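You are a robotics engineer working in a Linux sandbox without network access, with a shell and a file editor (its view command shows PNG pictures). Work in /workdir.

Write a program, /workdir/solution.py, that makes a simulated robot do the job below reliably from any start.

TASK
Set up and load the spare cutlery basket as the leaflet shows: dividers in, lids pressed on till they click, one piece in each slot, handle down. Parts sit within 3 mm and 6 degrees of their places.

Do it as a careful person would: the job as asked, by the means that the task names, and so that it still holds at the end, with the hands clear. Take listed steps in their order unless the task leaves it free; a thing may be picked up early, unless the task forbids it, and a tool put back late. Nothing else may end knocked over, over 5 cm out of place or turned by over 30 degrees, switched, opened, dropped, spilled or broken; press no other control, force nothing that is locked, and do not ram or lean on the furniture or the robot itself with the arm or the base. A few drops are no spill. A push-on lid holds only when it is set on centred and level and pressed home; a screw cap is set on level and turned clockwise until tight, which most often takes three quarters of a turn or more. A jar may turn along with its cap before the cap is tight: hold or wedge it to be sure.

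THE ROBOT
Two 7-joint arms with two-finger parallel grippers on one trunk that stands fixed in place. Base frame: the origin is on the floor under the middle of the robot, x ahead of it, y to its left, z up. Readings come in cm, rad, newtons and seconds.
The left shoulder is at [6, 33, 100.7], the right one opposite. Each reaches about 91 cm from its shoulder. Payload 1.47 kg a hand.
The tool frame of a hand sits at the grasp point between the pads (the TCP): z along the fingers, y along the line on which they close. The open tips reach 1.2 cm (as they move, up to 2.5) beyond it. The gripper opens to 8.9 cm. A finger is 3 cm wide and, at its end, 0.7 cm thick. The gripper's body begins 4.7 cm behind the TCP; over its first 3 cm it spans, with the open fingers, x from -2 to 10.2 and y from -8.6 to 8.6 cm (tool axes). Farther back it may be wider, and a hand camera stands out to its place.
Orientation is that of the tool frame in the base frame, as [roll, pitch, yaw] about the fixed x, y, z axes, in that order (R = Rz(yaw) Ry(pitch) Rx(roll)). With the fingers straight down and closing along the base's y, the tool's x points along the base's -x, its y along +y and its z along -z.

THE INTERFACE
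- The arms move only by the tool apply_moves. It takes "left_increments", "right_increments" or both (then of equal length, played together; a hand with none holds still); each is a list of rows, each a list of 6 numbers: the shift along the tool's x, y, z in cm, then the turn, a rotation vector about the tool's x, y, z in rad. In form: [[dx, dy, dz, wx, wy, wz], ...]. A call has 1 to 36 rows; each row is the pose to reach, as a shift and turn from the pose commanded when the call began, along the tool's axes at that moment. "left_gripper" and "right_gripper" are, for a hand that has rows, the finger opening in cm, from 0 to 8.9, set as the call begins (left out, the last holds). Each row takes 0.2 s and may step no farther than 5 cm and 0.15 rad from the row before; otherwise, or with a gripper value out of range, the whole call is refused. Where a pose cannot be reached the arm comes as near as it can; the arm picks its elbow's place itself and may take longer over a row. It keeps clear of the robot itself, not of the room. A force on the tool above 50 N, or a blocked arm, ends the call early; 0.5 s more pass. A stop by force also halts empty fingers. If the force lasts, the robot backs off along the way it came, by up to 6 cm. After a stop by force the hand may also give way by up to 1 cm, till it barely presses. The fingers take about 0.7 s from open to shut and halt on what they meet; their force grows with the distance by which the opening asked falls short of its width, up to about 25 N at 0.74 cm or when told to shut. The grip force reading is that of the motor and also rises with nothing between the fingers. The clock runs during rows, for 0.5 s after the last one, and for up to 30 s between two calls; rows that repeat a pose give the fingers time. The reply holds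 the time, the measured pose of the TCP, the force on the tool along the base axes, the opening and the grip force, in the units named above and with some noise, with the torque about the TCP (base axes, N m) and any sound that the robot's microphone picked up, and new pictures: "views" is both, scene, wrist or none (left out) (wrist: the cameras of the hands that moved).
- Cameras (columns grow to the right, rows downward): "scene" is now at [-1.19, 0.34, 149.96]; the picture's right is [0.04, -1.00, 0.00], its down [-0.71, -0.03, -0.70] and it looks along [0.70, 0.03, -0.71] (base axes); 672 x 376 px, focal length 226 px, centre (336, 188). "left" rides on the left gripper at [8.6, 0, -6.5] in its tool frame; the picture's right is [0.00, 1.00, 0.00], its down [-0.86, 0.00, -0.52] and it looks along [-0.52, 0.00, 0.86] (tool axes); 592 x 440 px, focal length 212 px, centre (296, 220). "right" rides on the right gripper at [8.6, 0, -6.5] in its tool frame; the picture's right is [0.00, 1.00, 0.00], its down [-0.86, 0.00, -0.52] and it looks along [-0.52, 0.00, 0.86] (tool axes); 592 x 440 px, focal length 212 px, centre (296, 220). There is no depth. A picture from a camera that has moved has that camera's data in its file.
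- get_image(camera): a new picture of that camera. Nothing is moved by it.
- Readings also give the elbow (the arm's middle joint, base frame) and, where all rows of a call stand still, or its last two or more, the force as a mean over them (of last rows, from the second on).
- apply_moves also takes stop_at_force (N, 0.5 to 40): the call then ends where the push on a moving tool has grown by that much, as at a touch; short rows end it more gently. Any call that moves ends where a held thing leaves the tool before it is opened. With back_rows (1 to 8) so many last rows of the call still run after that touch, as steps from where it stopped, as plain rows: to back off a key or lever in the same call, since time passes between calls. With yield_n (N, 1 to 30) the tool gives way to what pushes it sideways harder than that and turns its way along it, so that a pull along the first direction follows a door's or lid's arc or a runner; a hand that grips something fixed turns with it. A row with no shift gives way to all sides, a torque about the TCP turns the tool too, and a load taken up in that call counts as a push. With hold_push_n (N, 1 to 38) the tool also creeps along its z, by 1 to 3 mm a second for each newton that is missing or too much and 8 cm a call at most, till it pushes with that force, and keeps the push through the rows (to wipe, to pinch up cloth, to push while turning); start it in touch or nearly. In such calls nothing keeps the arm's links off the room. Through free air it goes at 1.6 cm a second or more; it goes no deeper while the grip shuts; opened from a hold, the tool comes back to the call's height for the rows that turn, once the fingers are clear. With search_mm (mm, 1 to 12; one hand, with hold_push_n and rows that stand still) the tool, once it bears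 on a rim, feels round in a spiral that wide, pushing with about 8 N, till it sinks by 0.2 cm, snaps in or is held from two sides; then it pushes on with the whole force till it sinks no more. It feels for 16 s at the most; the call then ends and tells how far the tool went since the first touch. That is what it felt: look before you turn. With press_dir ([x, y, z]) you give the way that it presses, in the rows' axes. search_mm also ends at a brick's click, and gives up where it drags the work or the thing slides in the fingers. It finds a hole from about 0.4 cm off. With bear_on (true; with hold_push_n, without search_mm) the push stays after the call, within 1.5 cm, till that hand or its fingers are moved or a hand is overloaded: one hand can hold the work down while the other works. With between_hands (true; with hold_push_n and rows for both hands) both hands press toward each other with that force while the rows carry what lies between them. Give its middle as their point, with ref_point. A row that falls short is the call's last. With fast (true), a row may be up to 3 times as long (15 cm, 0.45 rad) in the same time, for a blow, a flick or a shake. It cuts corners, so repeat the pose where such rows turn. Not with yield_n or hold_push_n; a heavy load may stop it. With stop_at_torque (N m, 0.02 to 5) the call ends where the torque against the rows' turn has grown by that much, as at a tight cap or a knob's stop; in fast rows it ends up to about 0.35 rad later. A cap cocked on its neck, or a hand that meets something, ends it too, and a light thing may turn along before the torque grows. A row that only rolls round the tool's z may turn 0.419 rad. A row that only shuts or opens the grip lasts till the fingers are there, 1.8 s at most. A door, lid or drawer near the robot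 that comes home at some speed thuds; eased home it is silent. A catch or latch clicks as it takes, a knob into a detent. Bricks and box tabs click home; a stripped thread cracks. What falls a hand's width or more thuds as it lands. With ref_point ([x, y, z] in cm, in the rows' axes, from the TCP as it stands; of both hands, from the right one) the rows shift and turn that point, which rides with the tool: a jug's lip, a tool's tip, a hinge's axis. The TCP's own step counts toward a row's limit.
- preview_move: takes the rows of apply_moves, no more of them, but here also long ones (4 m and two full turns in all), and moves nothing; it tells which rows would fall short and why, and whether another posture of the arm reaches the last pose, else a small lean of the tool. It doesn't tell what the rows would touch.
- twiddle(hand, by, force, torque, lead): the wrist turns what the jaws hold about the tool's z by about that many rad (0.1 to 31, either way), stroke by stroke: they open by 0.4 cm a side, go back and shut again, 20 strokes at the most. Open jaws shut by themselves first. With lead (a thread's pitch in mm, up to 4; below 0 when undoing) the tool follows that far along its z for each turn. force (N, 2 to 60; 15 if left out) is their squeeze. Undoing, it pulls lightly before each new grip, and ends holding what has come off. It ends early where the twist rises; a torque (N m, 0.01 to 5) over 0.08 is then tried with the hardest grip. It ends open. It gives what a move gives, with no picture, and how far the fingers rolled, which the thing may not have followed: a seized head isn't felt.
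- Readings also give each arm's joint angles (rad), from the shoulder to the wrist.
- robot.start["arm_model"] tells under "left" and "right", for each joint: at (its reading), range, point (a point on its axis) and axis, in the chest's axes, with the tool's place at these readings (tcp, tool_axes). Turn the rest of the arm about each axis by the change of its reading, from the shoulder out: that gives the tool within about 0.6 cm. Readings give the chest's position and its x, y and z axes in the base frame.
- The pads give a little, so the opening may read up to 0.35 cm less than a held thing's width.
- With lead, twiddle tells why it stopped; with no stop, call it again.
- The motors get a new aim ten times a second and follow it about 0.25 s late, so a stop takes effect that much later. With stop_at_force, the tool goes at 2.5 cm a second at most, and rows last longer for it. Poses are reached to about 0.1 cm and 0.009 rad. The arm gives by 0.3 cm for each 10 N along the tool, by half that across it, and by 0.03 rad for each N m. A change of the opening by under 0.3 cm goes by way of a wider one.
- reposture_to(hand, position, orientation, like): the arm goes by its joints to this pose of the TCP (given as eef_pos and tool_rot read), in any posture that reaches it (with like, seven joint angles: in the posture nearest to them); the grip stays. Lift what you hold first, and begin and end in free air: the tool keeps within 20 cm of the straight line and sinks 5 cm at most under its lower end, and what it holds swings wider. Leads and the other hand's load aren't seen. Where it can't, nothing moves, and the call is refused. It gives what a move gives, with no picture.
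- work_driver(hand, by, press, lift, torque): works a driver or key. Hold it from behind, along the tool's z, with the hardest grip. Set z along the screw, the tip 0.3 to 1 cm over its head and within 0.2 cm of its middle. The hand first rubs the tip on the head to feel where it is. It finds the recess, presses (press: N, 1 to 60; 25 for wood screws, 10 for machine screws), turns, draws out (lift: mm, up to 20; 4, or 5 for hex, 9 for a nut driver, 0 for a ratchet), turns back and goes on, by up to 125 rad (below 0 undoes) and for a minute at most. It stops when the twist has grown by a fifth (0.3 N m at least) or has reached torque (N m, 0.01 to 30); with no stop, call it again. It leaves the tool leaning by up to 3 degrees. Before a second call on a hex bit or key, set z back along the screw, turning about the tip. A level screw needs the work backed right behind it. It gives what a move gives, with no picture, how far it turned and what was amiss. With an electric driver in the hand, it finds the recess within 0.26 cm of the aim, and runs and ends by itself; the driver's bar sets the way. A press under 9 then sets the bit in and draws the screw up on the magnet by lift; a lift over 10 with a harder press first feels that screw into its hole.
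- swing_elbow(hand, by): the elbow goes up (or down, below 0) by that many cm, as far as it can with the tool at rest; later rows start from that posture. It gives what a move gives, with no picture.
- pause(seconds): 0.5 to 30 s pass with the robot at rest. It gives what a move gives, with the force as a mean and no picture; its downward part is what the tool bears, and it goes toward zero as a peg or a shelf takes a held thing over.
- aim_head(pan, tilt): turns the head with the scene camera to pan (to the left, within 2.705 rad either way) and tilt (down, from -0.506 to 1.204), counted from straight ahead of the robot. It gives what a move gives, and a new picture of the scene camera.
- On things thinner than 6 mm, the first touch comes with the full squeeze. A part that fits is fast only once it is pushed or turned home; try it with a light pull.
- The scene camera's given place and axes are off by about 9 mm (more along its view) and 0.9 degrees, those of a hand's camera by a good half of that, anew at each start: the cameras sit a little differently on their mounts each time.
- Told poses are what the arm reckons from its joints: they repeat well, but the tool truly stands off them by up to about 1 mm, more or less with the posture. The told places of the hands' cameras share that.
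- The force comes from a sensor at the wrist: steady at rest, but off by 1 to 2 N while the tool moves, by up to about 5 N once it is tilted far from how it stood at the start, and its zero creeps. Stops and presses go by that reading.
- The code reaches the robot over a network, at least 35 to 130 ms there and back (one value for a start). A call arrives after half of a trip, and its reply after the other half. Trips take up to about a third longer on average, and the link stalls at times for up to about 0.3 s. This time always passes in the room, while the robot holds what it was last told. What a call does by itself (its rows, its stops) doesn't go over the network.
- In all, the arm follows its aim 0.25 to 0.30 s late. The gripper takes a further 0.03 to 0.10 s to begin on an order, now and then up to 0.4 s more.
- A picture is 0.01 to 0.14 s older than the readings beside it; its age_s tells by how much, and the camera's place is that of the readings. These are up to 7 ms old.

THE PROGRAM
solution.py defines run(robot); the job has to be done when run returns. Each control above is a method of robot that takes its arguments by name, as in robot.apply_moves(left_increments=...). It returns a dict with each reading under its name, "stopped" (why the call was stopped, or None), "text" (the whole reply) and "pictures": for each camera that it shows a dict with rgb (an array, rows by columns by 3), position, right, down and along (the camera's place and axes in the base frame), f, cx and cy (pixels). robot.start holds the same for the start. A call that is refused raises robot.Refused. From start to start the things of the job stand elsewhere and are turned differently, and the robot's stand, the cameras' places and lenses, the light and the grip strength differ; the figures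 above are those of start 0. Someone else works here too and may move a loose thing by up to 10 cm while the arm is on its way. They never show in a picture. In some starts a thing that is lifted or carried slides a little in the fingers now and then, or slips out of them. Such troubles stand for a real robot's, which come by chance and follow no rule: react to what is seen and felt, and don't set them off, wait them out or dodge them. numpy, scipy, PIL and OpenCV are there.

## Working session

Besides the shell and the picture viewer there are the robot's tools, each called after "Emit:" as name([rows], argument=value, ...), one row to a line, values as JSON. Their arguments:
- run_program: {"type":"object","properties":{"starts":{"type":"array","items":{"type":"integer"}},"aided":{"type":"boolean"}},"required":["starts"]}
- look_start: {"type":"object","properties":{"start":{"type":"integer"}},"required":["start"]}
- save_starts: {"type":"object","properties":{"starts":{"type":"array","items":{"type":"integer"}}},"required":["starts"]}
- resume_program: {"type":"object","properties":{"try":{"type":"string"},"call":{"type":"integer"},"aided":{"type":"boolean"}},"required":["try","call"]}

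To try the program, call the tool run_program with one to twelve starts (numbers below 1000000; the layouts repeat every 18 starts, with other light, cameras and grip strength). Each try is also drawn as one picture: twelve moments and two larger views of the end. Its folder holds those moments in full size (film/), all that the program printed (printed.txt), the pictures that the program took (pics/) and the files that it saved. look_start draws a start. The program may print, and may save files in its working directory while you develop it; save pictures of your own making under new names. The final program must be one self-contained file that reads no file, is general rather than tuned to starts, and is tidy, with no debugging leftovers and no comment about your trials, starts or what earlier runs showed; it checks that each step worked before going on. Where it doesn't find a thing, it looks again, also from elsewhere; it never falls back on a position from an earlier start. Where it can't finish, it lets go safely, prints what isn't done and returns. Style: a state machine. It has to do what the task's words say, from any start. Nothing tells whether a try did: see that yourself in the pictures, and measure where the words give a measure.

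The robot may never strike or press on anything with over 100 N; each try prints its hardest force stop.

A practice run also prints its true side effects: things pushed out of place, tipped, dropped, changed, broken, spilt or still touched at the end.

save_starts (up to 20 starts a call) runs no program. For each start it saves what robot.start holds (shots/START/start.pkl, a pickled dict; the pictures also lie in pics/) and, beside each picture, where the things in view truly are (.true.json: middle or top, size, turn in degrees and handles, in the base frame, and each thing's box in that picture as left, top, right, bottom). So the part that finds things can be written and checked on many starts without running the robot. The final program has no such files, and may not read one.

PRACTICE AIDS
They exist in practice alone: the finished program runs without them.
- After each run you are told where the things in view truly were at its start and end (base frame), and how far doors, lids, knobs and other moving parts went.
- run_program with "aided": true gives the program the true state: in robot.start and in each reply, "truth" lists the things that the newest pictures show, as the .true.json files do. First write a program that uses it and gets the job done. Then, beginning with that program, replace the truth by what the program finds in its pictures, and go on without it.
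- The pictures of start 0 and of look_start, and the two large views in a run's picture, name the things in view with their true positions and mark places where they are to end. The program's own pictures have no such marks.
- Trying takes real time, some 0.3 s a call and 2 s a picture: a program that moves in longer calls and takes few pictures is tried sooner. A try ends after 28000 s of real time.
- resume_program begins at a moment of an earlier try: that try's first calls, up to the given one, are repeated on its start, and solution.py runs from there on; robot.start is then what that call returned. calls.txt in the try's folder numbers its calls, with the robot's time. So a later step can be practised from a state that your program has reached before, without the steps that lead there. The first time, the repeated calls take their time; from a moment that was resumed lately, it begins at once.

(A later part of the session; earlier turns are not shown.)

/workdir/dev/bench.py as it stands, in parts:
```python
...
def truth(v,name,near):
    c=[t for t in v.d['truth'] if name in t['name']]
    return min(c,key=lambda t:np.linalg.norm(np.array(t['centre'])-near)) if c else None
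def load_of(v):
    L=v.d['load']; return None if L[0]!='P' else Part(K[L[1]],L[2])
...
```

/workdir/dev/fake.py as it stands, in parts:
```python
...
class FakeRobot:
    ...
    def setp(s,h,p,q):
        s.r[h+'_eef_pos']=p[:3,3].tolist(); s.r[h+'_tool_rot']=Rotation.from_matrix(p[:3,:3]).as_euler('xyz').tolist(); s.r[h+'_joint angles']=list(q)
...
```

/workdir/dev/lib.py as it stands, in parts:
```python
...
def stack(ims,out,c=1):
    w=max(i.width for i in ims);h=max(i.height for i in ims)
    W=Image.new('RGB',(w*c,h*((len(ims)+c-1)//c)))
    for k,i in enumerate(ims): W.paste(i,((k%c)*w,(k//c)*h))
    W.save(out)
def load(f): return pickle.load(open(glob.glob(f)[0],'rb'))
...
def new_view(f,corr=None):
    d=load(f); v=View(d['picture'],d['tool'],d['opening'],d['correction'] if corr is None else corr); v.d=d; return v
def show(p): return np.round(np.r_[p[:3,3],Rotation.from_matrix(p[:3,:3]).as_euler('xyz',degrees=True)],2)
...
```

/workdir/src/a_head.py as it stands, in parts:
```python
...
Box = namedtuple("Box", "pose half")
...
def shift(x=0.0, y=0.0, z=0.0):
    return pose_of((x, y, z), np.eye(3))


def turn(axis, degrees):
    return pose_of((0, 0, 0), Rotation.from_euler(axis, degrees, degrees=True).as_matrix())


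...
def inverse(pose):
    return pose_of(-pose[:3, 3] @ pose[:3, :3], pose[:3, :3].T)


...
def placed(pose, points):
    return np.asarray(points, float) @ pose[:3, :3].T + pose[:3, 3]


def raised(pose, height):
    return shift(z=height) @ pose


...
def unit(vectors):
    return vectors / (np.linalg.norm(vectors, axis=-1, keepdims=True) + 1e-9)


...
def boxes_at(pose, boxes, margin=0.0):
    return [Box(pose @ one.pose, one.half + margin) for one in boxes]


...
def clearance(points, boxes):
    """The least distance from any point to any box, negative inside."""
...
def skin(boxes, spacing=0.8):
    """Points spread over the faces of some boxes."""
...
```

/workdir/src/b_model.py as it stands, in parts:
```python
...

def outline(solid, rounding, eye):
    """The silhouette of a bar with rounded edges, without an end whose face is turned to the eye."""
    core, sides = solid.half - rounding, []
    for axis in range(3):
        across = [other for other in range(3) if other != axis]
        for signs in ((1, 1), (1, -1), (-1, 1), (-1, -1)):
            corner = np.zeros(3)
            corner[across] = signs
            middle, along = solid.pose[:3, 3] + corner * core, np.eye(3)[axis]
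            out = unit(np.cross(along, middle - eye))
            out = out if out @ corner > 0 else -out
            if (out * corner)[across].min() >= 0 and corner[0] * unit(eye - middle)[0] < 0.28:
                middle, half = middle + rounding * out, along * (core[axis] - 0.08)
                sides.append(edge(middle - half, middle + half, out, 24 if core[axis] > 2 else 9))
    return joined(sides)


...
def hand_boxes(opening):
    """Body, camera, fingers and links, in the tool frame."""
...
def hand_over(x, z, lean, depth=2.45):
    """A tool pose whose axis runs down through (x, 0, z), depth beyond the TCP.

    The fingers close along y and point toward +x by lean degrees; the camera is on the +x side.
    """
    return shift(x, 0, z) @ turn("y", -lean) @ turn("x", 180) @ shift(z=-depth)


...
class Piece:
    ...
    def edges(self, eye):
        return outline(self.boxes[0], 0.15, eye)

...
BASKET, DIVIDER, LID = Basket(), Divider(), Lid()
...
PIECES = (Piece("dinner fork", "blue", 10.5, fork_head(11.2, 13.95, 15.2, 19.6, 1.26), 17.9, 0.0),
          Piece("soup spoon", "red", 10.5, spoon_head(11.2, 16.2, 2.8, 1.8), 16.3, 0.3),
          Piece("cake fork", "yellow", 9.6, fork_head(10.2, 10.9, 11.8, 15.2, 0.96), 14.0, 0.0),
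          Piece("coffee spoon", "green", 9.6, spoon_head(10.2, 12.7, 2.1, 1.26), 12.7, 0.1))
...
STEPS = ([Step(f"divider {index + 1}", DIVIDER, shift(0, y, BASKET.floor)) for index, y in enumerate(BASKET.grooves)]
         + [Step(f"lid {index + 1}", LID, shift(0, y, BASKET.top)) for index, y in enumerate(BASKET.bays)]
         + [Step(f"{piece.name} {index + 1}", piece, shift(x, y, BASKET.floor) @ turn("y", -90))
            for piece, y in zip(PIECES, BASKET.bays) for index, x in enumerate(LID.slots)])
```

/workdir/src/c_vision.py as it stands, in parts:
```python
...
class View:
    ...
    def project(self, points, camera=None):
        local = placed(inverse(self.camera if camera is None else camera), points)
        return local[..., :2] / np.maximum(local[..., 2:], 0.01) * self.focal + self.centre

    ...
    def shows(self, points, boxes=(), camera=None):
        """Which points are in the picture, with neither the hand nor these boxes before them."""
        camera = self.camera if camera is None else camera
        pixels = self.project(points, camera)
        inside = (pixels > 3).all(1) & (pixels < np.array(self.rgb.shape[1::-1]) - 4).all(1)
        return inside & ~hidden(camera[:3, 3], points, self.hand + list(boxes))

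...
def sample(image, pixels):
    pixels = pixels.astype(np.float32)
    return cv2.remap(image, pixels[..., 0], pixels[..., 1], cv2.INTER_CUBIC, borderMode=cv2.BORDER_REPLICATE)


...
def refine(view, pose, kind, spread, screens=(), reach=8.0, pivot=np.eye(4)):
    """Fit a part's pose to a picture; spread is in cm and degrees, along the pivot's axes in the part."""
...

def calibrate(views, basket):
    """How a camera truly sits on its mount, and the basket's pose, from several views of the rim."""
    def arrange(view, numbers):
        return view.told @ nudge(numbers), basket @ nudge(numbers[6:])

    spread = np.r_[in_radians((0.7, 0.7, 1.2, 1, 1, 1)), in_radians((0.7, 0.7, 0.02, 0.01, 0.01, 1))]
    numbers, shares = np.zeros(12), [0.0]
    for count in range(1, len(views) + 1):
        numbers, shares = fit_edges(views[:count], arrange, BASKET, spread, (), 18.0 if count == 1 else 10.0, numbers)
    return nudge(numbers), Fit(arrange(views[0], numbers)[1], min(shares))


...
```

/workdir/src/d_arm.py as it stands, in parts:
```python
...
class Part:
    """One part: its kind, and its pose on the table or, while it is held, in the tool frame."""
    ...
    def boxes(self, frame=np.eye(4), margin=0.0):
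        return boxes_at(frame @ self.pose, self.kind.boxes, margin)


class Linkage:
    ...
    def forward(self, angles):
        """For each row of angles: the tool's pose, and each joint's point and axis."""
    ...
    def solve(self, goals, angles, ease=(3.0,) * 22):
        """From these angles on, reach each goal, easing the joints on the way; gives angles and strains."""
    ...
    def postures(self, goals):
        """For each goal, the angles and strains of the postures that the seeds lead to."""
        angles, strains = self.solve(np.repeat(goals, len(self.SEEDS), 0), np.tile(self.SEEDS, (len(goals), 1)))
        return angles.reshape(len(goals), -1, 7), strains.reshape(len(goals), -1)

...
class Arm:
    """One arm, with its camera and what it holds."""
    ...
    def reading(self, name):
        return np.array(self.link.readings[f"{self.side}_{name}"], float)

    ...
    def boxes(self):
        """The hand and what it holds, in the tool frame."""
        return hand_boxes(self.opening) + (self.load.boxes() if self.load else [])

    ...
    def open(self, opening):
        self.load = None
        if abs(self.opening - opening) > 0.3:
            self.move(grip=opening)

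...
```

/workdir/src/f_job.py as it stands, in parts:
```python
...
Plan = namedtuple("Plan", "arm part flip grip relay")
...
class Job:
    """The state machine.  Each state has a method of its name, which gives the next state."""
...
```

View /workdir/tmp/a.png

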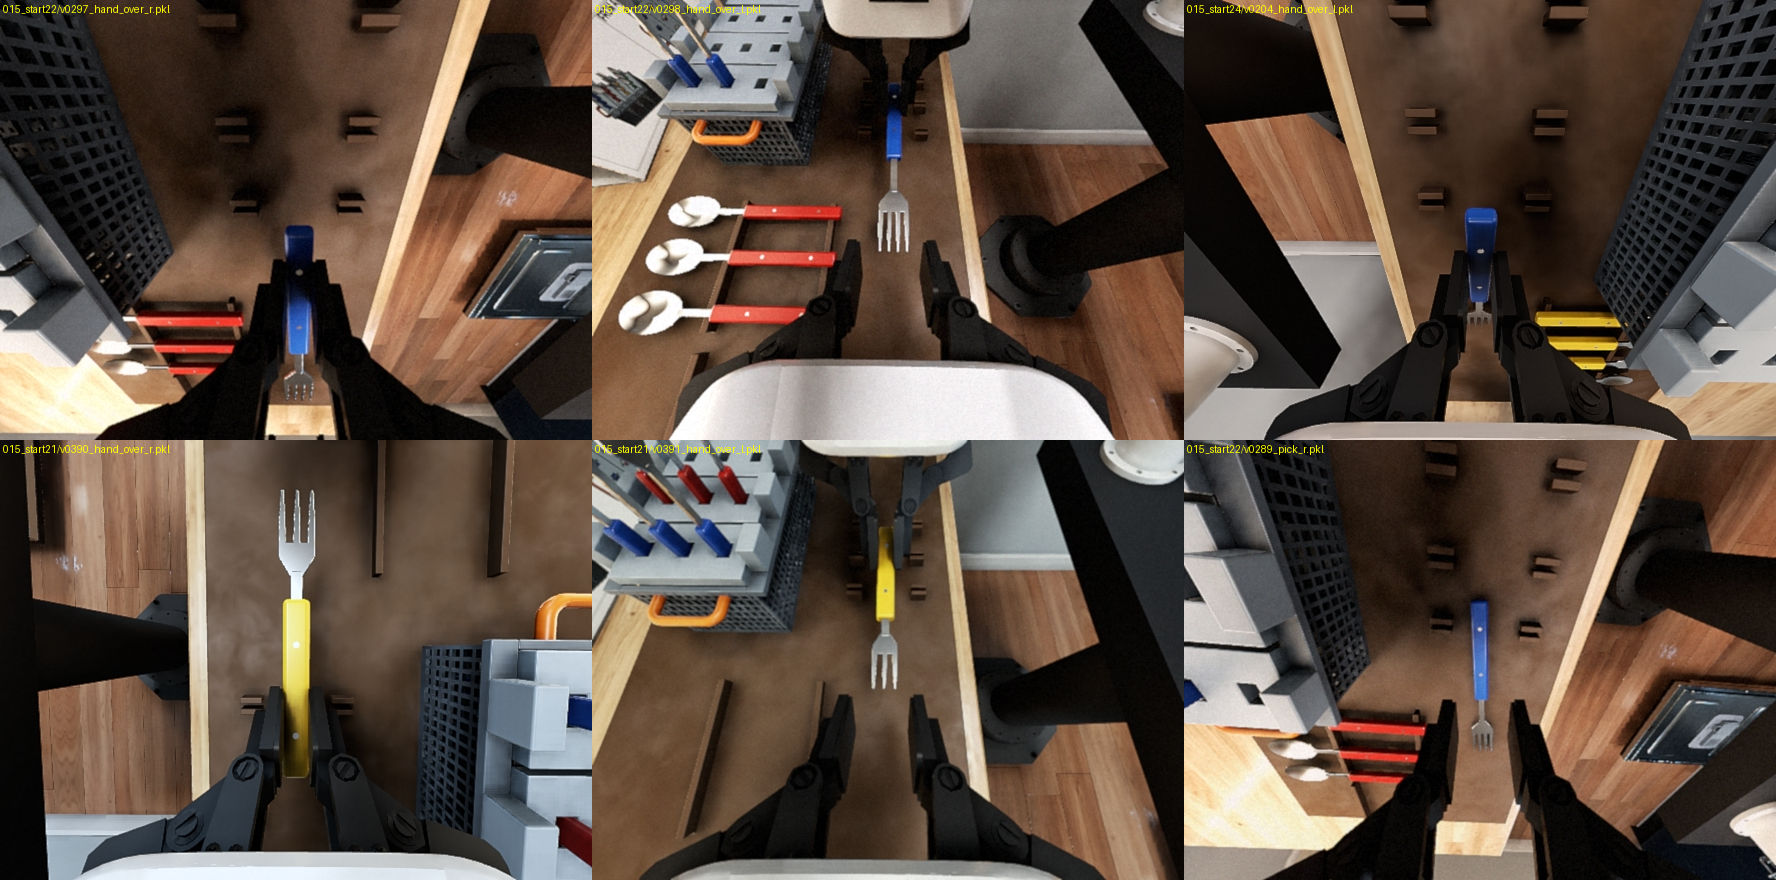

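```bash
cd /workdir && export OMP_NUM_THREADS=1; cat > dev/restore.py <<'E'
"""A Job on the stand-in robot, restored from a saved state."""
from fake import *
_K={'basket':BASKET,'divider':DIVIDER,'lid':LID,**{p.name:p for p in PIECES}}
def unpack(o,job):
    t=o[0]
    if t=='K': return _K[o[1]]
    if t=='P':
        for p in job.bench.loose:
            if p.kind.name==o[1] and np.array_equal(p.pose,o[2]): return p
        return Part(_K[o[1]],o[2])
    if t=='S': return next(s for s in STEPS if s.label==o[1])
    if t=='B': return Box(o[1],o[2])
    if t=='A': return job.arms[o[1]=='right']
    if t=='N': return Plan(*[unpack(x,job) for x in o[1]])
    if t=='L': return [unpack(x,job) for x in o[1]]
    return o[1]
def restore(f,verbose=True,**qs):
    d=load(f); R=FakeRobot(verbose)
    if 'readings' in d: R.r.update(d['readings'])
    for h,(q,w) in qs.items(): R.setp(h,R.L[h].forward(np.array([q]))[0][0],q); R.r[h+'_gripper_width']=w
    R.start=dict(R.r); job=Job(R)
    for k,v in d['bench'].items(): setattr(job.bench,k,unpack(v,job))
    for k,v in d['job'].items(): setattr(job,k,unpack(v,job))
    for a,s in zip(job.arms,d['arms']):
        for k,v in s.items(): setattr(a,k,unpack(v,job))
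    return R,job
E
cat > tmp/r1.py <<'E'
import sys; sys.path.insert(0,'/workdir/dev')
from restore import *
R,job=restore('/workdir/runs/015_start24/state_0195*',left=([1.2, 0.6, -1.3, 2.2, 0.8, 0.9, 2.5],1.4),right=([-0.3, -0.7, -0.2, 2.4, 0.2, 1.3, -1.2],0))
arm=job.arms[0]; print(show(arm.pose), arm.linkage.limits)
def travel(self,goal,obstacles):
    print('goal',show(goal))
    starts = np.array([shift(-back, 0, rise) @ self.pose for rise, _, back in self.DETOURS])
    ends = np.array([shift(-back / 2, 0, fall) @ goal for _, fall, back in self.DETOURS])
    now = np.tile(self.reading("joint angles"), (len(starts), 1))
    firsts, fs = self.linkage.solve(starts, now, ease=(0.003,) * 6)
    choices, strains = self.linkage.postures(np.array([goal]))
    choice = np.argmin(strains[0] + 0.12 * np.abs(choices[0] - now[0]).max(1)); print(choices[0],strains)
    lasts, ls = self.linkage.solve(ends, np.tile(choices[0, choice], (len(ends), 1)), ease=(3.0,) * 4)
    points = skin(self.boxes(), 1.5)
    for i,d in enumerate(self.DETOURS):
        sw=self.linkage.forward(np.linspace(firsts[i], lasts[i], 24))[0]
        print(d,np.round([fs[i],ls[i]],1),np.round([clearance(placed(t,points),obstacles) for t in sw[::2]],0))
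    raise SystemExit
Arm.travel=travel
job.hand_over()
E
python3 tmp/r1.py
```

```text
[  52.93   34.06   83.22 -178.94    2.01  177.29] [[-2.934 -1.905 -2.934  0.7   -2.934 -1.538 -2.934]
 [ 2.934  1.939  2.934  3.039  2.934  2.987  2.934]]
goal [ 42.87 -12.56  83.35 180.     0.    90.  ]
[[-0.051  1.364  1.571  1.613 -1.364  1.562 -2.934]
 [ 0.918  0.533 -0.033  1.71   0.021  0.899  2.447]
 [ 0.919  0.533 -0.033  1.71   0.021  0.899  2.447]
 [ 0.764  1.403  1.197  0.7    1.984 -1.538 -0.477]
 [ 0.918  0.533 -0.032  1.71   0.021  0.899  2.448]
 [ 0.918  0.533 -0.033  1.71   0.021  0.899  2.447]
 [-0.046  1.455  1.652  1.61  -1.452  1.647 -2.934]
 [ 0.918  0.533 -0.032  1.71   0.021  0.899  2.448]
 [ 0.918  0.533 -0.033  1.71   0.021  0.899  2.447]] [[  inf 0.065 0.065   inf 0.065 0.065   inf 0.065 0.065]]
(0, 0, 0) [0.6 0.1] [ 4.  1.  1. -0. -1. -1. -2. -2. -2. -1.  1.  3.]
(0, 5, 0) [0.6 0.1] [ 4.  1.  1.  1.  0. -3. -3. -4. -3. -0.  3.  6.]
(5, 0, 0) [0.8 0.1] [ 5.  1.  1.  1.  2. -0. -4. -4. -3. -1.  1.  3.]
(5, 5, 0) [0.8 0.1] [ 5.  1.  1.  1.  3. -1. -4. -3. -3. -1.  3.  7.]
(10, 0, 0) [1.2 0.1] [ 5.  1.  0.  1.  2.  0. -3. -4. -4. -2.  1.  3.]
(10, 5, 0) [1.2 0.1] [ 5.  1.  0.  1.  2. -0. -1. -1. -1. -0.  3.  6.]
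(5, 10, 0) [0.8 0.1] [ 5.  1.  1.  2.  2. -2. -1. -1. -1. -0.  4.  9.]
(10, 10, 0) [1.2 0.1] [5. 0. 0. 1. 2. 1. 1. 0. 0. 1. 4. 9.]
(10, 5, 6) [2.1 0.1] [ 8.  6.  6.  6.  5. -1. -3. -4. -1.  2.  5.  8.]
(10, 10, 6) [2.1 0.1] [ 8.  6.  6.  6.  4. -0. -1. -1. -1.  2.  6. 11.]
(16, 5, 0) [1.6 0.1] [ 5.  0. -0.  0.  1.  3.  0.  0. -0. -1.  2.  6.]
(16, 10, 0) [1.6 0.1] [ 5.  0. -0.  0.  2.  3.  2.  3.  2.  2.  4.  9.]
(16, 10, 10) [3.  0.1] [12. 10.  9.  9.  7.  2. -1. -2.  1.  4.  7. 12.]
(22, 10, 0) [2.  0.1] [ 5.  0. -0. -0.  1.  2.  4.  5.  5.  4.  5.  9.]
(22, 18, 0) [2.  0.1] [ 5.  0. -0.  0.  1.  3.  5.  8. 10. 10. 12. 15.]
(22, 18, 10) [3.3 0.1] [12. 10.  8.  8.  9.  5.  2.  0.  2.  5. 10. 17.]
(22, 22, 16) [4.  0.1] [18. 15. 14. 13. 11.  6.  1.  0.  3.  7. 13. 16.]
```

```bash
cd /workdir && export OMP_NUM_THREADS=1; python3 - <<'E'
import re
p='src/b_model.py'; s=open(p).read()
s=s.replace('''def outline(solid, rounding, eye):
    """The silhouette of a bar with rounded edges, without an end whose face is turned to the eye."""
    core, sides = solid.half - rounding, []
''','''def outline(solid, eye, whole=False, rounding=0.15):
    """The silhouette of a bar with rounded edges; unless whole, without an end that faces the eye."""
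    core, sides = solid.half - rounding, []
''')
s=s.replace("if (out * corner)[across].min() >= 0 and corner[0] * unit(eye - middle)[0] < 0.28:","if (out * corner)[across].min() >= 0 and (whole or corner[0] * unit(eye - middle)[0] < 0.28):")
s=s.replace("return outline(self.boxes[0], 0.15, eye)","return outline(self.boxes[0], eye)")
open(p,'w').write(s)
p='src/c_vision.py'; s=open(p).read()
s=s.replace('''def calibrate(views, basket):''','''def match_piece(views, pose, piece, pivot, spans, screens=(), head=True):
    """Try all slides and tilts of a piece in its upright plane; gives the pose that best fits the colours.

    spans are the most that it may have gone along its length, out of its face, and round the pivot.
    """
    ticks = [size * np.arange(-round(span / size), round(span / size) + 1) for span, size in zip(spans, (0.15, 0.2, 1))]
    steps = np.stack(np.meshgrid(*ticks), -1).reshape(-1, 3)
    changes = np.tile(np.eye(4), (len(steps), 1, 1))
    changes[:, :3, :3] = Rotation.from_euler("y", steps[:, 2:], degrees=True).as_matrix()
    changes[:, [0, 2], 3] = steps[:, :2]
    poses = pose @ pivot @ changes @ inverse(pivot)
    scores = -np.linalg.norm(steps * (1.0, 1.0, 0.15), axis=1)
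    for view in views:
        handle = outline(piece.boxes[0], placed(inverse(pose), view.camera[:3, 3]), whole=True)
        for tint, edges in [(piece.tint, handle)] + [("grey", piece.head.rim)] * head:
            usable = view.shows(placed(pose, edges.points), screens)
            if usable.any():
                image, points, out = view.tint(tint), edges.points[usable], 0.17 * edges.out[usable]
                inner, outer = (sample(image, view.project(side @ poses[:, :3, :3].transpose(0, 2, 1)
                                                           + poses[:, None, :3, 3]))
                                for side in (points - out, points + out))
                scores += np.clip((inner - outer) / max(np.percentile(inner - outer, 99), 10), -0.3, 1).sum(1)
    return poses[scores.argmax()]


def twist_of(view, pose, piece):
    """By how many degrees a piece is turned about its length, from the slant of its handle's end."""
    xs, ys = np.arange(-0.45, 0.6, 0.02), np.linspace(-0.45, 0.45, 11)
    face = np.stack(np.meshgrid(xs, ys, [piece.half_thickness], indexing="ij"), -1)[:, :, 0]
    colour = sample(view.tint(piece.tint), view.project(placed(pose, face)))
    off, on = colour[:5].mean(0), colour[-8:].mean(0)
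    lengths = 0.02 * np.clip(1.6 * (colour - off) / np.maximum(on - off, 1) - 0.3, 0, 1).sum(0)
    eye = placed(inverse(pose), view.camera[:3, 3])
    return np.degrees(np.polyfit(ys, lengths, 1)[0] * eye[2] / eye[0])


def calibrate(views, basket):''')
open(p,'w').write(s)
E
cat > tmp/mp.py <<'E'
import sys; sys.path.insert(0,'/workdir/dev')
from bench import *
rng=np.random.default_rng(0)
def rep(v,k,p):
    mid=placed(p,(k.length/2,0,0)); t=truth(v,k.name,mid)
    if t is None: return 'no truth'
    d=(np.array(t['centre'])-mid)@p[:3,:3]
    return '%5.2f %5.2f %5.2f dtilt %4.1f'%(*d,t['tilt']-np.degrees(np.arccos(abs(p[2,0]))))
mode=sys.argv[1]
if mode=='ho':
  for d in sorted(glob.glob('/workdir/runs/01[4-9]*')):
    fs=sorted(glob.glob(d+'/v*hand_over*'))
    for a,b in zip(fs[::2],fs[1::2]):
        g,t=new_view(a),new_view(b); L=load_of(g); k=L.kind; p=g.tool@L.pose
        hands=boxes_at(g.tool,hand_boxes(g.d['opening']),.15)+boxes_at(t.tool,hand_boxes(t.d['opening']),.15)
        pads=shift(*placed(inverse(L.pose),(0,0,1.5))); out=[]
        for trial in range(3):
            e=rng.uniform(-1,1,3)*(1,.7,15)*(trial>0); q=p@pads@shift(e[0],0,e[1])@turn('y',e[2])@inverse(pads)
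            t0=time.time(); m=match_piece([g,t],q,k,pads,(1.5,1.2,22),hands); t1=time.time()-t0
            out.append(rep(g,k,m))
        print(a[14:32],k.name[:6],'prior',rep(g,k,p),'|',' | '.join(out),'%.1fs'%t1)
if mode=='held':
  for f in sorted(glob.glob('/workdir/runs/01[5-9]*/v*insert_piece*')):
    v=new_view(f); L=load_of(v)
    if L is None: continue
    k=L.kind; p=v.tool@L.pose; pads=shift(*placed(inverse(L.pose),(0,0,1.5))); out=[]
    for trial in range(3):
        e=rng.uniform(-1,1,3)*(.8,0,8)*(trial>0); q=p@pads@shift(e[0],0,e[1])@turn('y',e[2])@inverse(pads)
        m=match_piece([v],q,k,pads,(1.2,0,14),head=False)
        f2=refine(v,m,k,(0.03,0.1,0.05,0.01,1,2),(),6,pads)
        out.append(rep(v,k,f2.pose)+' %.2f tw %4.1f'%(f2.share,twist_of(v,f2.pose,k)))
    print(f[14:32],k.name[:6],'|',' | '.join(out))
E
python3 tmp/mp.py ho
```

```text
014_start1/v0198_h dinner prior  0.10 -0.02  0.11 dtilt  0.1 |  0.23 -0.02 -0.13 dtilt  2.1 |  0.21 -0.02 -0.13 dtilt  1.7 |  0.18 -0.02 -0.10 dtilt  0.8 0.5s
014_start1/v0243_h dinner prior  0.09 -0.08 -0.07 dtilt  0.1 |  0.21 -0.08 -0.10 dtilt  2.1 |  0.19 -0.08 -0.17 dtilt  2.2 |  0.28 -0.08 -0.18 dtilt  1.9 0.5s
015_start20/v0181_ dinner prior -0.07  0.03 -0.10 dtilt  1.1 | -0.08  0.03 -0.21 dtilt  1.9 | -0.07  0.03 -0.25 dtilt  2.5 | -0.08  0.03 -0.32 dtilt  2.0 0.6s
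015_start20/v0212_ dinner prior -0.05  0.09 -0.11 dtilt  0.1 | -0.08  0.09 -0.33 dtilt  2.1 |  0.01  0.09 -0.40 dtilt  3.1 | -0.07  0.09 -0.29 dtilt  1.8 0.5s
015_start20/v0243_ dinner prior -0.05  0.05 -0.18 dtilt  0.2 | -0.08  0.05 -0.40 dtilt  1.8 | -0.12  0.05 -0.37 dtilt  2.1 | -0.11  0.05 -0.39 dtilt  2.0 0.5s
015_start20/v0275_ soup s prior  0.02  0.02 -0.32 dtilt  0.4 | -0.02  0.02 -0.69 dtilt  3.6 |  0.00  0.02 -0.75 dtilt  4.2 | -0.01  0.02 -0.71 dtilt  4.3 0.4s
015_start20/v0306_ soup s prior -0.08  0.03 -0.17 dtilt  0.0 | -0.00  0.03 -0.65 dtilt  3.0 | -0.12  0.03 -0.43 dtilt  1.4 |  0.02  0.03 -0.62 dtilt  3.8 0.4s
015_start20/v0337_ soup s prior -0.04  0.09 -0.68 dtilt  2.0 | -0.03  0.09 -0.65 dtilt  8.0 | -0.08  0.09 -0.45 dtilt  2.9 |  0.04  0.09 -0.75 dtilt  8.8 0.6s
015_start20/v0371_ cake f prior  0.19  0.03 -0.06 dtilt  3.3 |  0.02  0.03 -0.33 dtilt  3.7 | -0.02  0.03 -0.43 dtilt  3.9 | -0.01  0.03 -0.40 dtilt  4.0 0.4s
015_start20/v0404_ cake f prior  0.13  0.02  0.18 dtilt  0.0 |  0.07  0.02 -0.32 dtilt  4.0 | -0.06  0.02 -0.38 dtilt  3.7 |  0.03  0.02 -0.29 dtilt  4.1 0.4s
015_start20/v0435_ cake f prior  0.02  0.02  0.19 dtilt  0.1 |  0.11  0.02 -0.50 dtilt  4.1 |  0.10  0.02 -0.33 dtilt  1.8 |  0.13  0.02 -0.46 dtilt  3.8 0.4s
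015_start20/v0468_ coffee prior  0.08 -0.04  0.13 dtilt  0.3 |  0.11 -0.04 -0.32 dtilt  1.7 |  0.13 -0.04 -0.44 dtilt  1.7 |  0.09 -0.04 -0.09 dtilt  1.4 0.4s
015_start20/v0500_ coffee prior -0.01 -0.02 -0.13 dtilt  2.0 |  0.11 -0.02 -0.57 dtilt  7.0 |  0.07 -0.02 -0.58 dtilt  6.5 |  0.07 -0.02 -0.22 dtilt  2.9 0.4s
015_start20/v0532_ coffee prior  0.10  0.02  0.04 dtilt  0.1 |  0.17  0.02 -0.54 dtilt  3.1 |  0.12  0.02 -0.46 dtilt  2.1 |  0.14  0.02 -0.52 dtilt  1.3 0.3s
015_start21/v0197_ dinner prior -0.00  0.01 -0.30 dtilt  0.0 | -0.00  0.01 -0.10 dtilt  0.0 | -0.02  0.01 -0.05 dtilt  0.4 | -0.05  0.01 -0.15 dtilt  0.4 0.5s
015_start21/v0228_ dinner prior  0.03  0.03 -0.32 dtilt  0.0 | -0.13  0.03 -0.23 dtilt  1.0 |  0.01  0.03 -0.01 dtilt  0.4 | -0.13  0.03 -0.26 dtilt  0.7 0.5s
015_start21/v0259_ dinner prior  0.06  0.06 -0.22 dtilt  0.0 |  0.06  0.06 -0.02 dtilt  0.0 |  0.04  0.06 -0.02 dtilt  0.1 | -0.04  0.06 -0.13 dtilt  0.7 0.4s
015_start21/v0291_ soup s prior -0.02 -0.06 -0.31 dtilt  0.0 |  0.13 -0.06 -0.11 dtilt  0.0 |  0.08 -0.06 -0.19 dtilt  0.1 |  0.11 -0.06 -0.18 dtilt  0.1 0.6s
015_start21/v0325_ soup s prior -0.09 -0.06 -0.30 dtilt  0.1 |  0.06 -0.06 -0.30 dtilt  0.1 |  0.07 -0.06 -0.36 dtilt  0.0 |  0.05 -0.06 -0.21 dtilt  0.4 0.5s
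015_start21/v0358_ soup s prior  0.06  0.05 -0.73 dtilt  7.2 |  0.14  0.05 -0.25 dtilt 13.8 | -0.00  0.05 -0.15 dtilt 13.8 |  0.03  0.05 -0.21 dtilt 13.2 0.5s
015_start21/v0390_ cake f prior  0.04 -0.08  0.22 dtilt  0.1 |  0.16 -0.08 -0.13 dtilt  2.1 |  0.12 -0.08 -0.15 dtilt  2.1 |  0.10 -0.08 -0.04 dtilt  1.2 0.4s
015_start22/v0187_ dinner prior  0.01  0.04 -0.06 dtilt  0.1 |  0.11  0.04 -0.29 dtilt  2.1 |  0.06  0.04 -0.31 dtilt  1.6 |  0.16  0.04 -0.35 dtilt  2.9 0.6s
015_start22/v0234_ dinner prior -0.02  0.00 -0.20 dtilt  0.2 | -0.07  0.00 -0.43 dtilt  2.2 |  0.05  0.00 -0.36 dtilt  2.3 | -0.03  0.00 -0.43 dtilt  2.3 0.6s
015_start22/v0266_ dinner prior -0.11  0.13 -0.13 dtilt  0.2 |  0.03  0.13 -0.44 dtilt  1.2 | -0.06  0.13 -0.65 dtilt  3.3 |  0.01  0.13 -0.38 dtilt  4.3 0.6s
015_start22/v0297_ dinner prior  0.57  0.04 -0.76 dtilt  0.1 |  0.13  0.04 -0.26 dtilt  1.1 |  0.15  0.04 -0.22 dtilt  0.9 |  0.18  0.04 -0.21 dtilt  1.2 0.5s
```

```bash
cd /workdir && export OMP_NUM_THREADS=1; python3 tmp/mp.py held | cut -c4-
```

```text
_start20/v0192_ dinner | -0.18 -0.02 -0.22 dtilt -0.9 0.63 tw -0.6 |  0.00 -0.02 -0.13 dtilt -1.0 0.77 tw -0.5 | -0.20 -0.01 -0.22 dtilt -0.9 0.63 tw -0.6
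_start20/v0194_ dinner |  0.20  0.00 -0.09 dtilt -1.5 0.89 tw -2.0 |  0.07 -0.02 -0.15 dtilt -1.4 0.60 tw -2.0 |  0.12 -0.01 -0.11 dtilt -1.3 0.75 tw -2.0
_start20/v0223_ dinner | -0.11 -0.04 -0.27 dtilt -2.2 0.84 tw -1.2 |  0.05 -0.03 -0.23 dtilt -2.4 0.81 tw -1.1 |  0.01 -0.03 -0.27 dtilt -2.5 0.77 tw -1.1
_start20/v0225_ dinner |  0.17 -0.10 -0.20 dtilt -2.6 0.61 tw -2.4 |  0.17 -0.10 -0.16 dtilt -2.4 0.63 tw -2.4 | -0.04 -0.11 -0.23 dtilt -2.2 0.63 tw -2.5
_start20/v0254_ dinner | -0.05  0.01 -0.24 dtilt -2.1 0.86 tw -2.9 | -0.12 -0.00 -0.26 dtilt -2.0 0.86 tw -3.0 | -0.20 -0.01 -0.27 dtilt -1.8 0.88 tw -3.0
_start20/v0256_ dinner |  0.14 -0.07 -0.21 dtilt -1.5 0.61 tw -3.3 |  0.06 -0.07 -0.21 dtilt -1.3 0.61 tw -3.4 |  0.11 -0.07 -0.23 dtilt -1.5 0.61 tw -3.3
_start20/v0286_ soup s |  0.20 -0.01 -0.17 dtilt -1.5 0.93 tw -2.5 |  0.17 -0.01 -0.12 dtilt -1.1 0.93 tw -2.5 |  0.20 -0.01 -0.16 dtilt -1.4 0.93 tw -2.5
_start20/v0288_ soup s |  0.13 -0.07 -0.09 dtilt -0.6 1.00 tw -1.2 |  0.16 -0.07 -0.09 dtilt -0.6 1.00 tw -1.2 |  0.16 -0.07 -0.06 dtilt -0.5 1.00 tw -1.2
_start20/v0317_ soup s |  0.03 -0.01 -0.15 dtilt -0.6 0.88 tw -0.3 |  0.00 -0.01 -0.16 dtilt -0.6 0.88 tw -0.3 | -0.09 -0.00 -0.21 dtilt -0.6 0.86 tw -0.2
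_start20/v0319_ soup s |  0.21  0.01 -0.14 dtilt -0.8 0.82 tw -0.6 |  0.04 -0.02 -0.18 dtilt -0.4 0.79 tw -0.6 | -0.04 -0.03 -0.23 dtilt -0.3 0.77 tw -0.7
_start20/v0348_ soup s |  0.11 -0.03 -0.21 dtilt -1.4 0.88 tw -0.1 | -0.03 -0.03 -0.28 dtilt -1.3 0.86 tw -0.1 |  0.08 -0.03 -0.19 dtilt -1.2 0.91 tw -0.1
_start20/v0350_ soup s |  0.18  0.01 -0.17 dtilt -1.7 0.86 tw -0.2 |  0.14  0.01 -0.15 dtilt -1.5 0.88 tw -0.2 |  0.11  0.01 -0.21 dtilt -1.7 0.82 tw -0.2
_start20/v0382_ cake f | -0.01 -0.05 -0.28 dtilt -2.9 0.74 tw  0.7 |  0.00 -0.05 -0.32 dtilt -3.2 0.74 tw  0.7 | -0.12 -0.05 -0.35 dtilt -2.8 0.72 tw  0.7
_start20/v0384_ cake f | -0.01 -0.05 -0.27 dtilt -2.7 0.82 tw -2.2 | -0.06 -0.05 -0.27 dtilt -2.4 0.82 tw -2.2 |  0.04 -0.05 -0.24 dtilt -2.7 0.81 tw -2.2
_start20/v0415_ cake f |  0.01 -0.10 -0.27 dtilt -2.1 0.75 tw -0.2 |  0.05 -0.10 -0.26 dtilt -2.2 0.75 tw -0.3 |  0.12 -0.10 -0.22 dtilt -2.2 0.75 tw -0.3
_start20/v0417_ cake f | -0.02 -0.05 -0.24 dtilt -2.3 0.65 tw -1.2 | -0.00 -0.05 -0.24 dtilt -2.4 0.67 tw -1.2 | -0.02 -0.05 -0.22 dtilt -2.2 0.67 tw -1.1
_start20/v0446_ cake f |  0.17  0.12 -0.04 dtilt -1.0 0.74 tw -0.2 |  0.10  0.13 -0.09 dtilt -1.1 0.79 tw -0.2 |  0.06  0.13 -0.11 dtilt -1.0 0.86 tw -0.2
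_start20/v0448_ cake f |  0.22  0.13 -0.04 dtilt -1.0 0.88 tw -1.9 |  0.11  0.13 -0.13 dtilt -1.1 0.79 tw -2.2 |  0.18  0.13 -0.06 dtilt -1.0 0.86 tw -2.0
_start20/v0479_ coffee |  0.09  0.16 -0.15 dtilt -0.5 0.98 tw  1.3 |  0.10  0.16 -0.14 dtilt -0.5 0.98 tw  1.3 |  0.08  0.16 -0.14 dtilt -0.4 0.98 tw  1.3
_start20/v0481_ coffee |  0.07  0.19 -0.18 dtilt -1.5 1.00 tw -0.2 |  0.07  0.19 -0.21 dtilt -1.6 1.00 tw -0.2 |  0.09  0.19 -0.21 dtilt -1.8 1.00 tw -0.2
_start20/v0511_ coffee |  0.18  0.15 -0.12 dtilt -1.5 0.95 tw  2.2 |  0.20  0.15 -0.09 dtilt -1.5 0.95 tw  2.2 |  0.19  0.15 -0.12 dtilt -1.6 0.95 tw  2.2
_start20/v0513_ coffee |  0.04  0.21 -0.19 dtilt -1.5 0.98 tw  0.4 | -0.01  0.22 -0.21 dtilt -1.4 0.98 tw  0.4 |  0.07  0.21 -0.19 dtilt -1.7 1.00 tw  0.4
_start20/v0543_ coffee |  0.01  0.20 -0.15 dtilt -1.0 0.95 tw  1.0 |  0.06  0.20 -0.15 dtilt -1.3 0.95 tw  1.1 |  0.03  0.20 -0.16 dtilt -1.2 0.95 tw  1.0
_start20/v0545_ coffee |  0.04  0.23 -0.11 dtilt -0.9 0.96 tw -1.1 | -0.04  0.23 -0.17 dtilt -0.9 0.95 tw -1.1 | -0.02  0.23 -0.13 dtilt -0.7 0.95 tw -1.2
_start21/v0208_ dinner |  0.75  0.08  0.64 dtilt -7.4 0.63 tw -3.4 |  0.11  0.10 -0.06 dtilt -1.5 0.96 tw -1.0 |  0.67  0.08  0.62 dtilt -7.3 0.67 tw -1.4
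_start21/v0210_ dinner |  0.26  0.11  0.01 dtilt -1.8 0.86 tw -4.1 |  0.13  0.11 -0.04 dtilt -1.7 0.81 tw -4.2 |  0.32  0.11  0.01 dtilt -2.0 0.88 tw -4.1
_start21/v0239_ dinner |  0.05  0.05 -0.10 dtilt -0.4 0.81 tw -1.2 |  0.00  0.05 -0.16 dtilt -0.6 0.77 tw -1.1 |  0.11  0.06 -0.07 dtilt -0.4 0.84 tw -1.2
_start21/v0241_ dinner |  0.24  0.04 -0.06 dtilt -0.9 0.63 tw -2.4 |  0.29  0.04 -0.01 dtilt -0.8 0.60 tw -2.4 |  0.30  0.04 -0.02 dtilt -0.9 0.63 tw -2.4
_start21/v0270_ dinner |  0.17  0.13 -0.08 dtilt -1.7 0.75 tw -4.5 | -0.01  0.13 -0.13 dtilt -1.4 0.72 tw -4.4 |  0.14  0.13 -0.12 dtilt -1.8 0.75 tw -4.5
_start21/v0272_ dinner |  0.18  0.09  0.00 dtilt -1.8 0.67 tw -3.5 |  0.25  0.10  0.02 dtilt -1.9 0.74 tw -3.5 |  0.87  0.13  0.76 dtilt -7.1 0.96 tw -0.1
_start21/v0302_ soup s |  0.22  0.09 -0.23 dtilt -0.2 0.72 tw  2.0 |  0.19  0.09 -0.29 dtilt -0.4 0.68 tw  2.0 |  0.11  0.08 -0.32 dtilt -0.4 0.61 tw  2.1
_start21/v0304_ soup s |  0.29  0.06 -0.21 dtilt -1.0 0.74 tw -0.9 |  0.22  0.05 -0.29 dtilt -1.2 0.70 tw -0.9 |  0.27  0.05 -0.25 dtilt -1.1 0.72 tw -0.8
_start21/v0336_ soup s |  0.30  0.11 -0.25 dtilt -0.7 0.82 tw  0.9 |  0.23  0.11 -0.27 dtilt -0.6 0.82 tw  0.9 |  0.27  0.11 -0.24 dtilt -0.5 0.82 tw  0.9
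_start21/v0338_ soup s |  0.23  0.08 -0.22 dtilt -0.8 0.63 tw -1.6 |  0.33  0.10 -0.11 dtilt -0.6 0.63 tw -1.6 |  0.33  0.08 -0.24 dtilt -1.2 0.63 tw -1.7
_start21/v0369_ soup s |  0.22  0.07 -0.16 dtilt -0.8 0.67 tw  3.2 |  0.15  0.07 -0.18 dtilt -0.6 0.63 tw  3.3 |  0.11  0.07 -0.20 dtilt -0.6 0.61 tw  3.2
_start21/v0371_ soup s |  0.18  0.10 -0.17 dtilt -0.9 0.70 tw -0.2 |  0.22  0.11 -0.15 dtilt -0.9 0.72 tw -0.1 |  0.20  0.11 -0.14 dtilt -0.8 0.72 tw -0.2
_start21/v0401_ cake f |  0.06  0.08 -0.18 dtilt -1.9 0.68 tw  2.6 |  0.08  0.08 -0.16 dtilt -1.8 0.70 tw  2.6 |  0.10  0.08 -0.16 dtilt -2.0 0.70 tw  2.5
_start21/v0403_ cake f |  0.08  0.06 -0.20 dtilt -1.5 0.77 tw -5.6 |  0.06  0.07 -0.18 dtilt -1.3 0.77 tw -5.6 |  0.13  0.07 -0.19 dtilt -1.7 0.77 tw -5.6
_start21/v0407_ cake f |  0.66  0.10  0.89 dtilt -11.4 0.70 tw -19.9 |  0.18  0.04 -0.12 dtilt -1.4 0.77 tw -8.6 |  0.11  0.04 -0.14 dtilt -1.2 0.74 tw -8.7
_start21/v0411_ cake f |  0.16  0.04 -0.22 dtilt -1.3 0.74 tw -10.2 |  0.14  0.04 -0.21 dtilt -1.3 0.72 tw -10.4 |  0.12  0.04 -0.19 dtilt -1.0 0.72 tw -10.5
_start21/v0415_ cake f |  0.32  0.06  0.02 dtilt -0.7 0.88 tw -6.6 |  0.26  0.05 -0.02 dtilt -0.6 0.86 tw -6.7 |  0.34  0.05  0.00 dtilt -0.9 0.89 tw -6.6
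_start22/v0245_ dinner | -0.25 -0.01 -0.17 dtilt -1.9 0.58 tw -1.6 | -0.27 -0.01 -0.17 dtilt -1.8 0.58 tw -1.6 | -0.16 -0.01 -0.13 dtilt -2.0 0.58 tw -1.4
_start22/v0247_ dinner |  0.63  0.01  0.83 dtilt -9.3 0.86 tw  1.2 |  0.51  0.01  0.83 dtilt -9.0 0.86 tw  1.5 |  0.36  0.01  0.81 dtilt -8.7 0.95 tw  2.3
_start22/v0277_ dinner | -0.10 -0.01 -0.28 dtilt -1.5 0.60 tw  0.2 | -0.04 -0.02 -0.28 dtilt -1.7 0.60 tw  0.1 | -0.01 -0.02 -0.21 dtilt -1.5 0.58 tw -0.1
_start22/v0279_ dinner |  0.03  0.00 -0.21 dtilt -1.9 0.70 tw  0.5 |  0.25 -0.04  0.60 dtilt -7.6 0.93 tw  1.9 | -0.07  0.01 -0.25 dtilt -1.8 0.68 tw  0.5
_start22/v0308_ dinner | -0.21  0.03 -0.29 dtilt -2.3 0.58 tw -1.2 |  0.03  0.04 -0.14 dtilt -2.3 0.60 tw -0.7 | -0.11  0.03 -0.26 dtilt -2.4 0.58 tw -1.0
_start22/v0310_ dinner |  0.70  0.08  0.64 dtilt -8.4 0.93 tw  2.9 |  0.52  0.08  0.62 dtilt -8.0 0.93 tw  3.2 | -0.15  0.08 -0.25 dtilt -1.7 0.65 tw -0.5
_start22/v0314_ dinner | -0.02  0.03 -0.24 dtilt -1.7 0.68 tw -1.0 |  0.01  0.03 -0.26 dtilt -1.8 0.70 tw -1.0 | -0.22  0.04 -0.29 dtilt -1.3 0.74 tw -0.8
_start22/v0318_ dinner | -0.21  0.06 -0.26 dtilt -2.2 0.74 tw -0.1 | -0.24  0.06 -0.30 dtilt -2.3 0.74 tw -0.1 | -0.08  0.06 -0.18 dtilt -2.3 0.72 tw -0.2
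_start22/v0322_ dinner |  0.59  0.09  0.60 dtilt -9.0 0.95 tw  1.7 | -0.25  0.08 -0.35 dtilt -2.6 0.61 tw -0.2 |  0.48  0.09  0.57 dtilt -8.8 0.95 tw  1.7
```

```bash
cd /workdir && export OMP_NUM_THREADS=1; cat > tmp/rv.py <<'E'
import sys; sys.path.insert(0,'/workdir/dev')
from bench import *
from collections import defaultdict
out=defaultdict(list)
for f in sorted(glob.glob('/workdir/runs/015*/v*hand_over*'))[:]:
    v=new_view(f); L=load_of(v)
    if L is None: continue
    k=L.kind; p=v.tool@L.pose; t=truth(v,k.name,placed(p,(k.length/2,0,0)))
    if t is None or t['tilt']<90 or placed(inverse(p),v.camera[:3,3])[0]<4: continue
    p=refine(v,p,k,(.3,.2,.01,.01,.01,1),(),8).pose
    p=raised(p,t['centre'][2]-p[2,3]+(0.15 if k.name=='soup spoon' else .05 if 'coffee' in k.name else 0))
    xs=np.arange(-1,k.handle+1,.02); s=sample(v.tint(k.tint),v.project(placed(p,[[(x,y,.45) for x in xs] for y in (-.08,0,.08)]))).mean(0)
    side=sample(v.tint(k.tint),v.project(placed(p,[[(x,y,.45) for x in xs] for y in (-.4,.4)]))).mean(0)
    r=[]
    for x in (2.35,7.3):
        m=np.abs(xs-x)<.8; h=np.clip((side-s)[m],0,None); h=np.clip(h-.4*h.max(),0,None); r.append((h*xs[m]).sum()/h.sum())
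    g=np.gradient(side); e0=xs[np.argmax(g*(xs<1))]; e1=xs[np.argmin(g*(xs>k.handle-1))]
    out[k.name].append((e0,*r,e1))
for k,v in out.items(): print(k); print(np.round(v,2))
E
python3 tmp/rv.py
```

```text
dinner fork
[[ 0.    2.29  7.15 10.48]
 [ 0.02  2.33  7.16 10.48]
 [ 0.12  2.38  7.2  10.5 ]
 [ 0.08  2.36  7.22 10.54]
 [ 0.1   2.4   7.22 10.56]
 [ 0.06  2.35  7.2  10.5 ]
 [ 0.06  2.31  7.11 10.48]
 [ 0.06  2.35  7.17 10.54]
 [-0.06  2.28  7.16 10.5 ]]
soup spoon
[[ 0.12  2.38  7.19 10.48]
 [-0.02  2.27  7.13 10.46]
 [-0.12  2.31  7.3  10.62]
 [ 0.06  2.38  7.18 10.54]
 [-0.02  2.31  7.14 10.52]]
cake fork
[[0.   2.41 7.39 9.72]
 [0.12 2.38 7.2  9.52]
 [0.18 2.39 7.18 9.56]
 [0.14 2.42 7.2  9.54]]
coffee spoon
[[0.16 2.43 7.21 9.54]
 [0.02 2.38 7.25 9.6 ]
 [0.16 2.4  7.22 9.58]]
```

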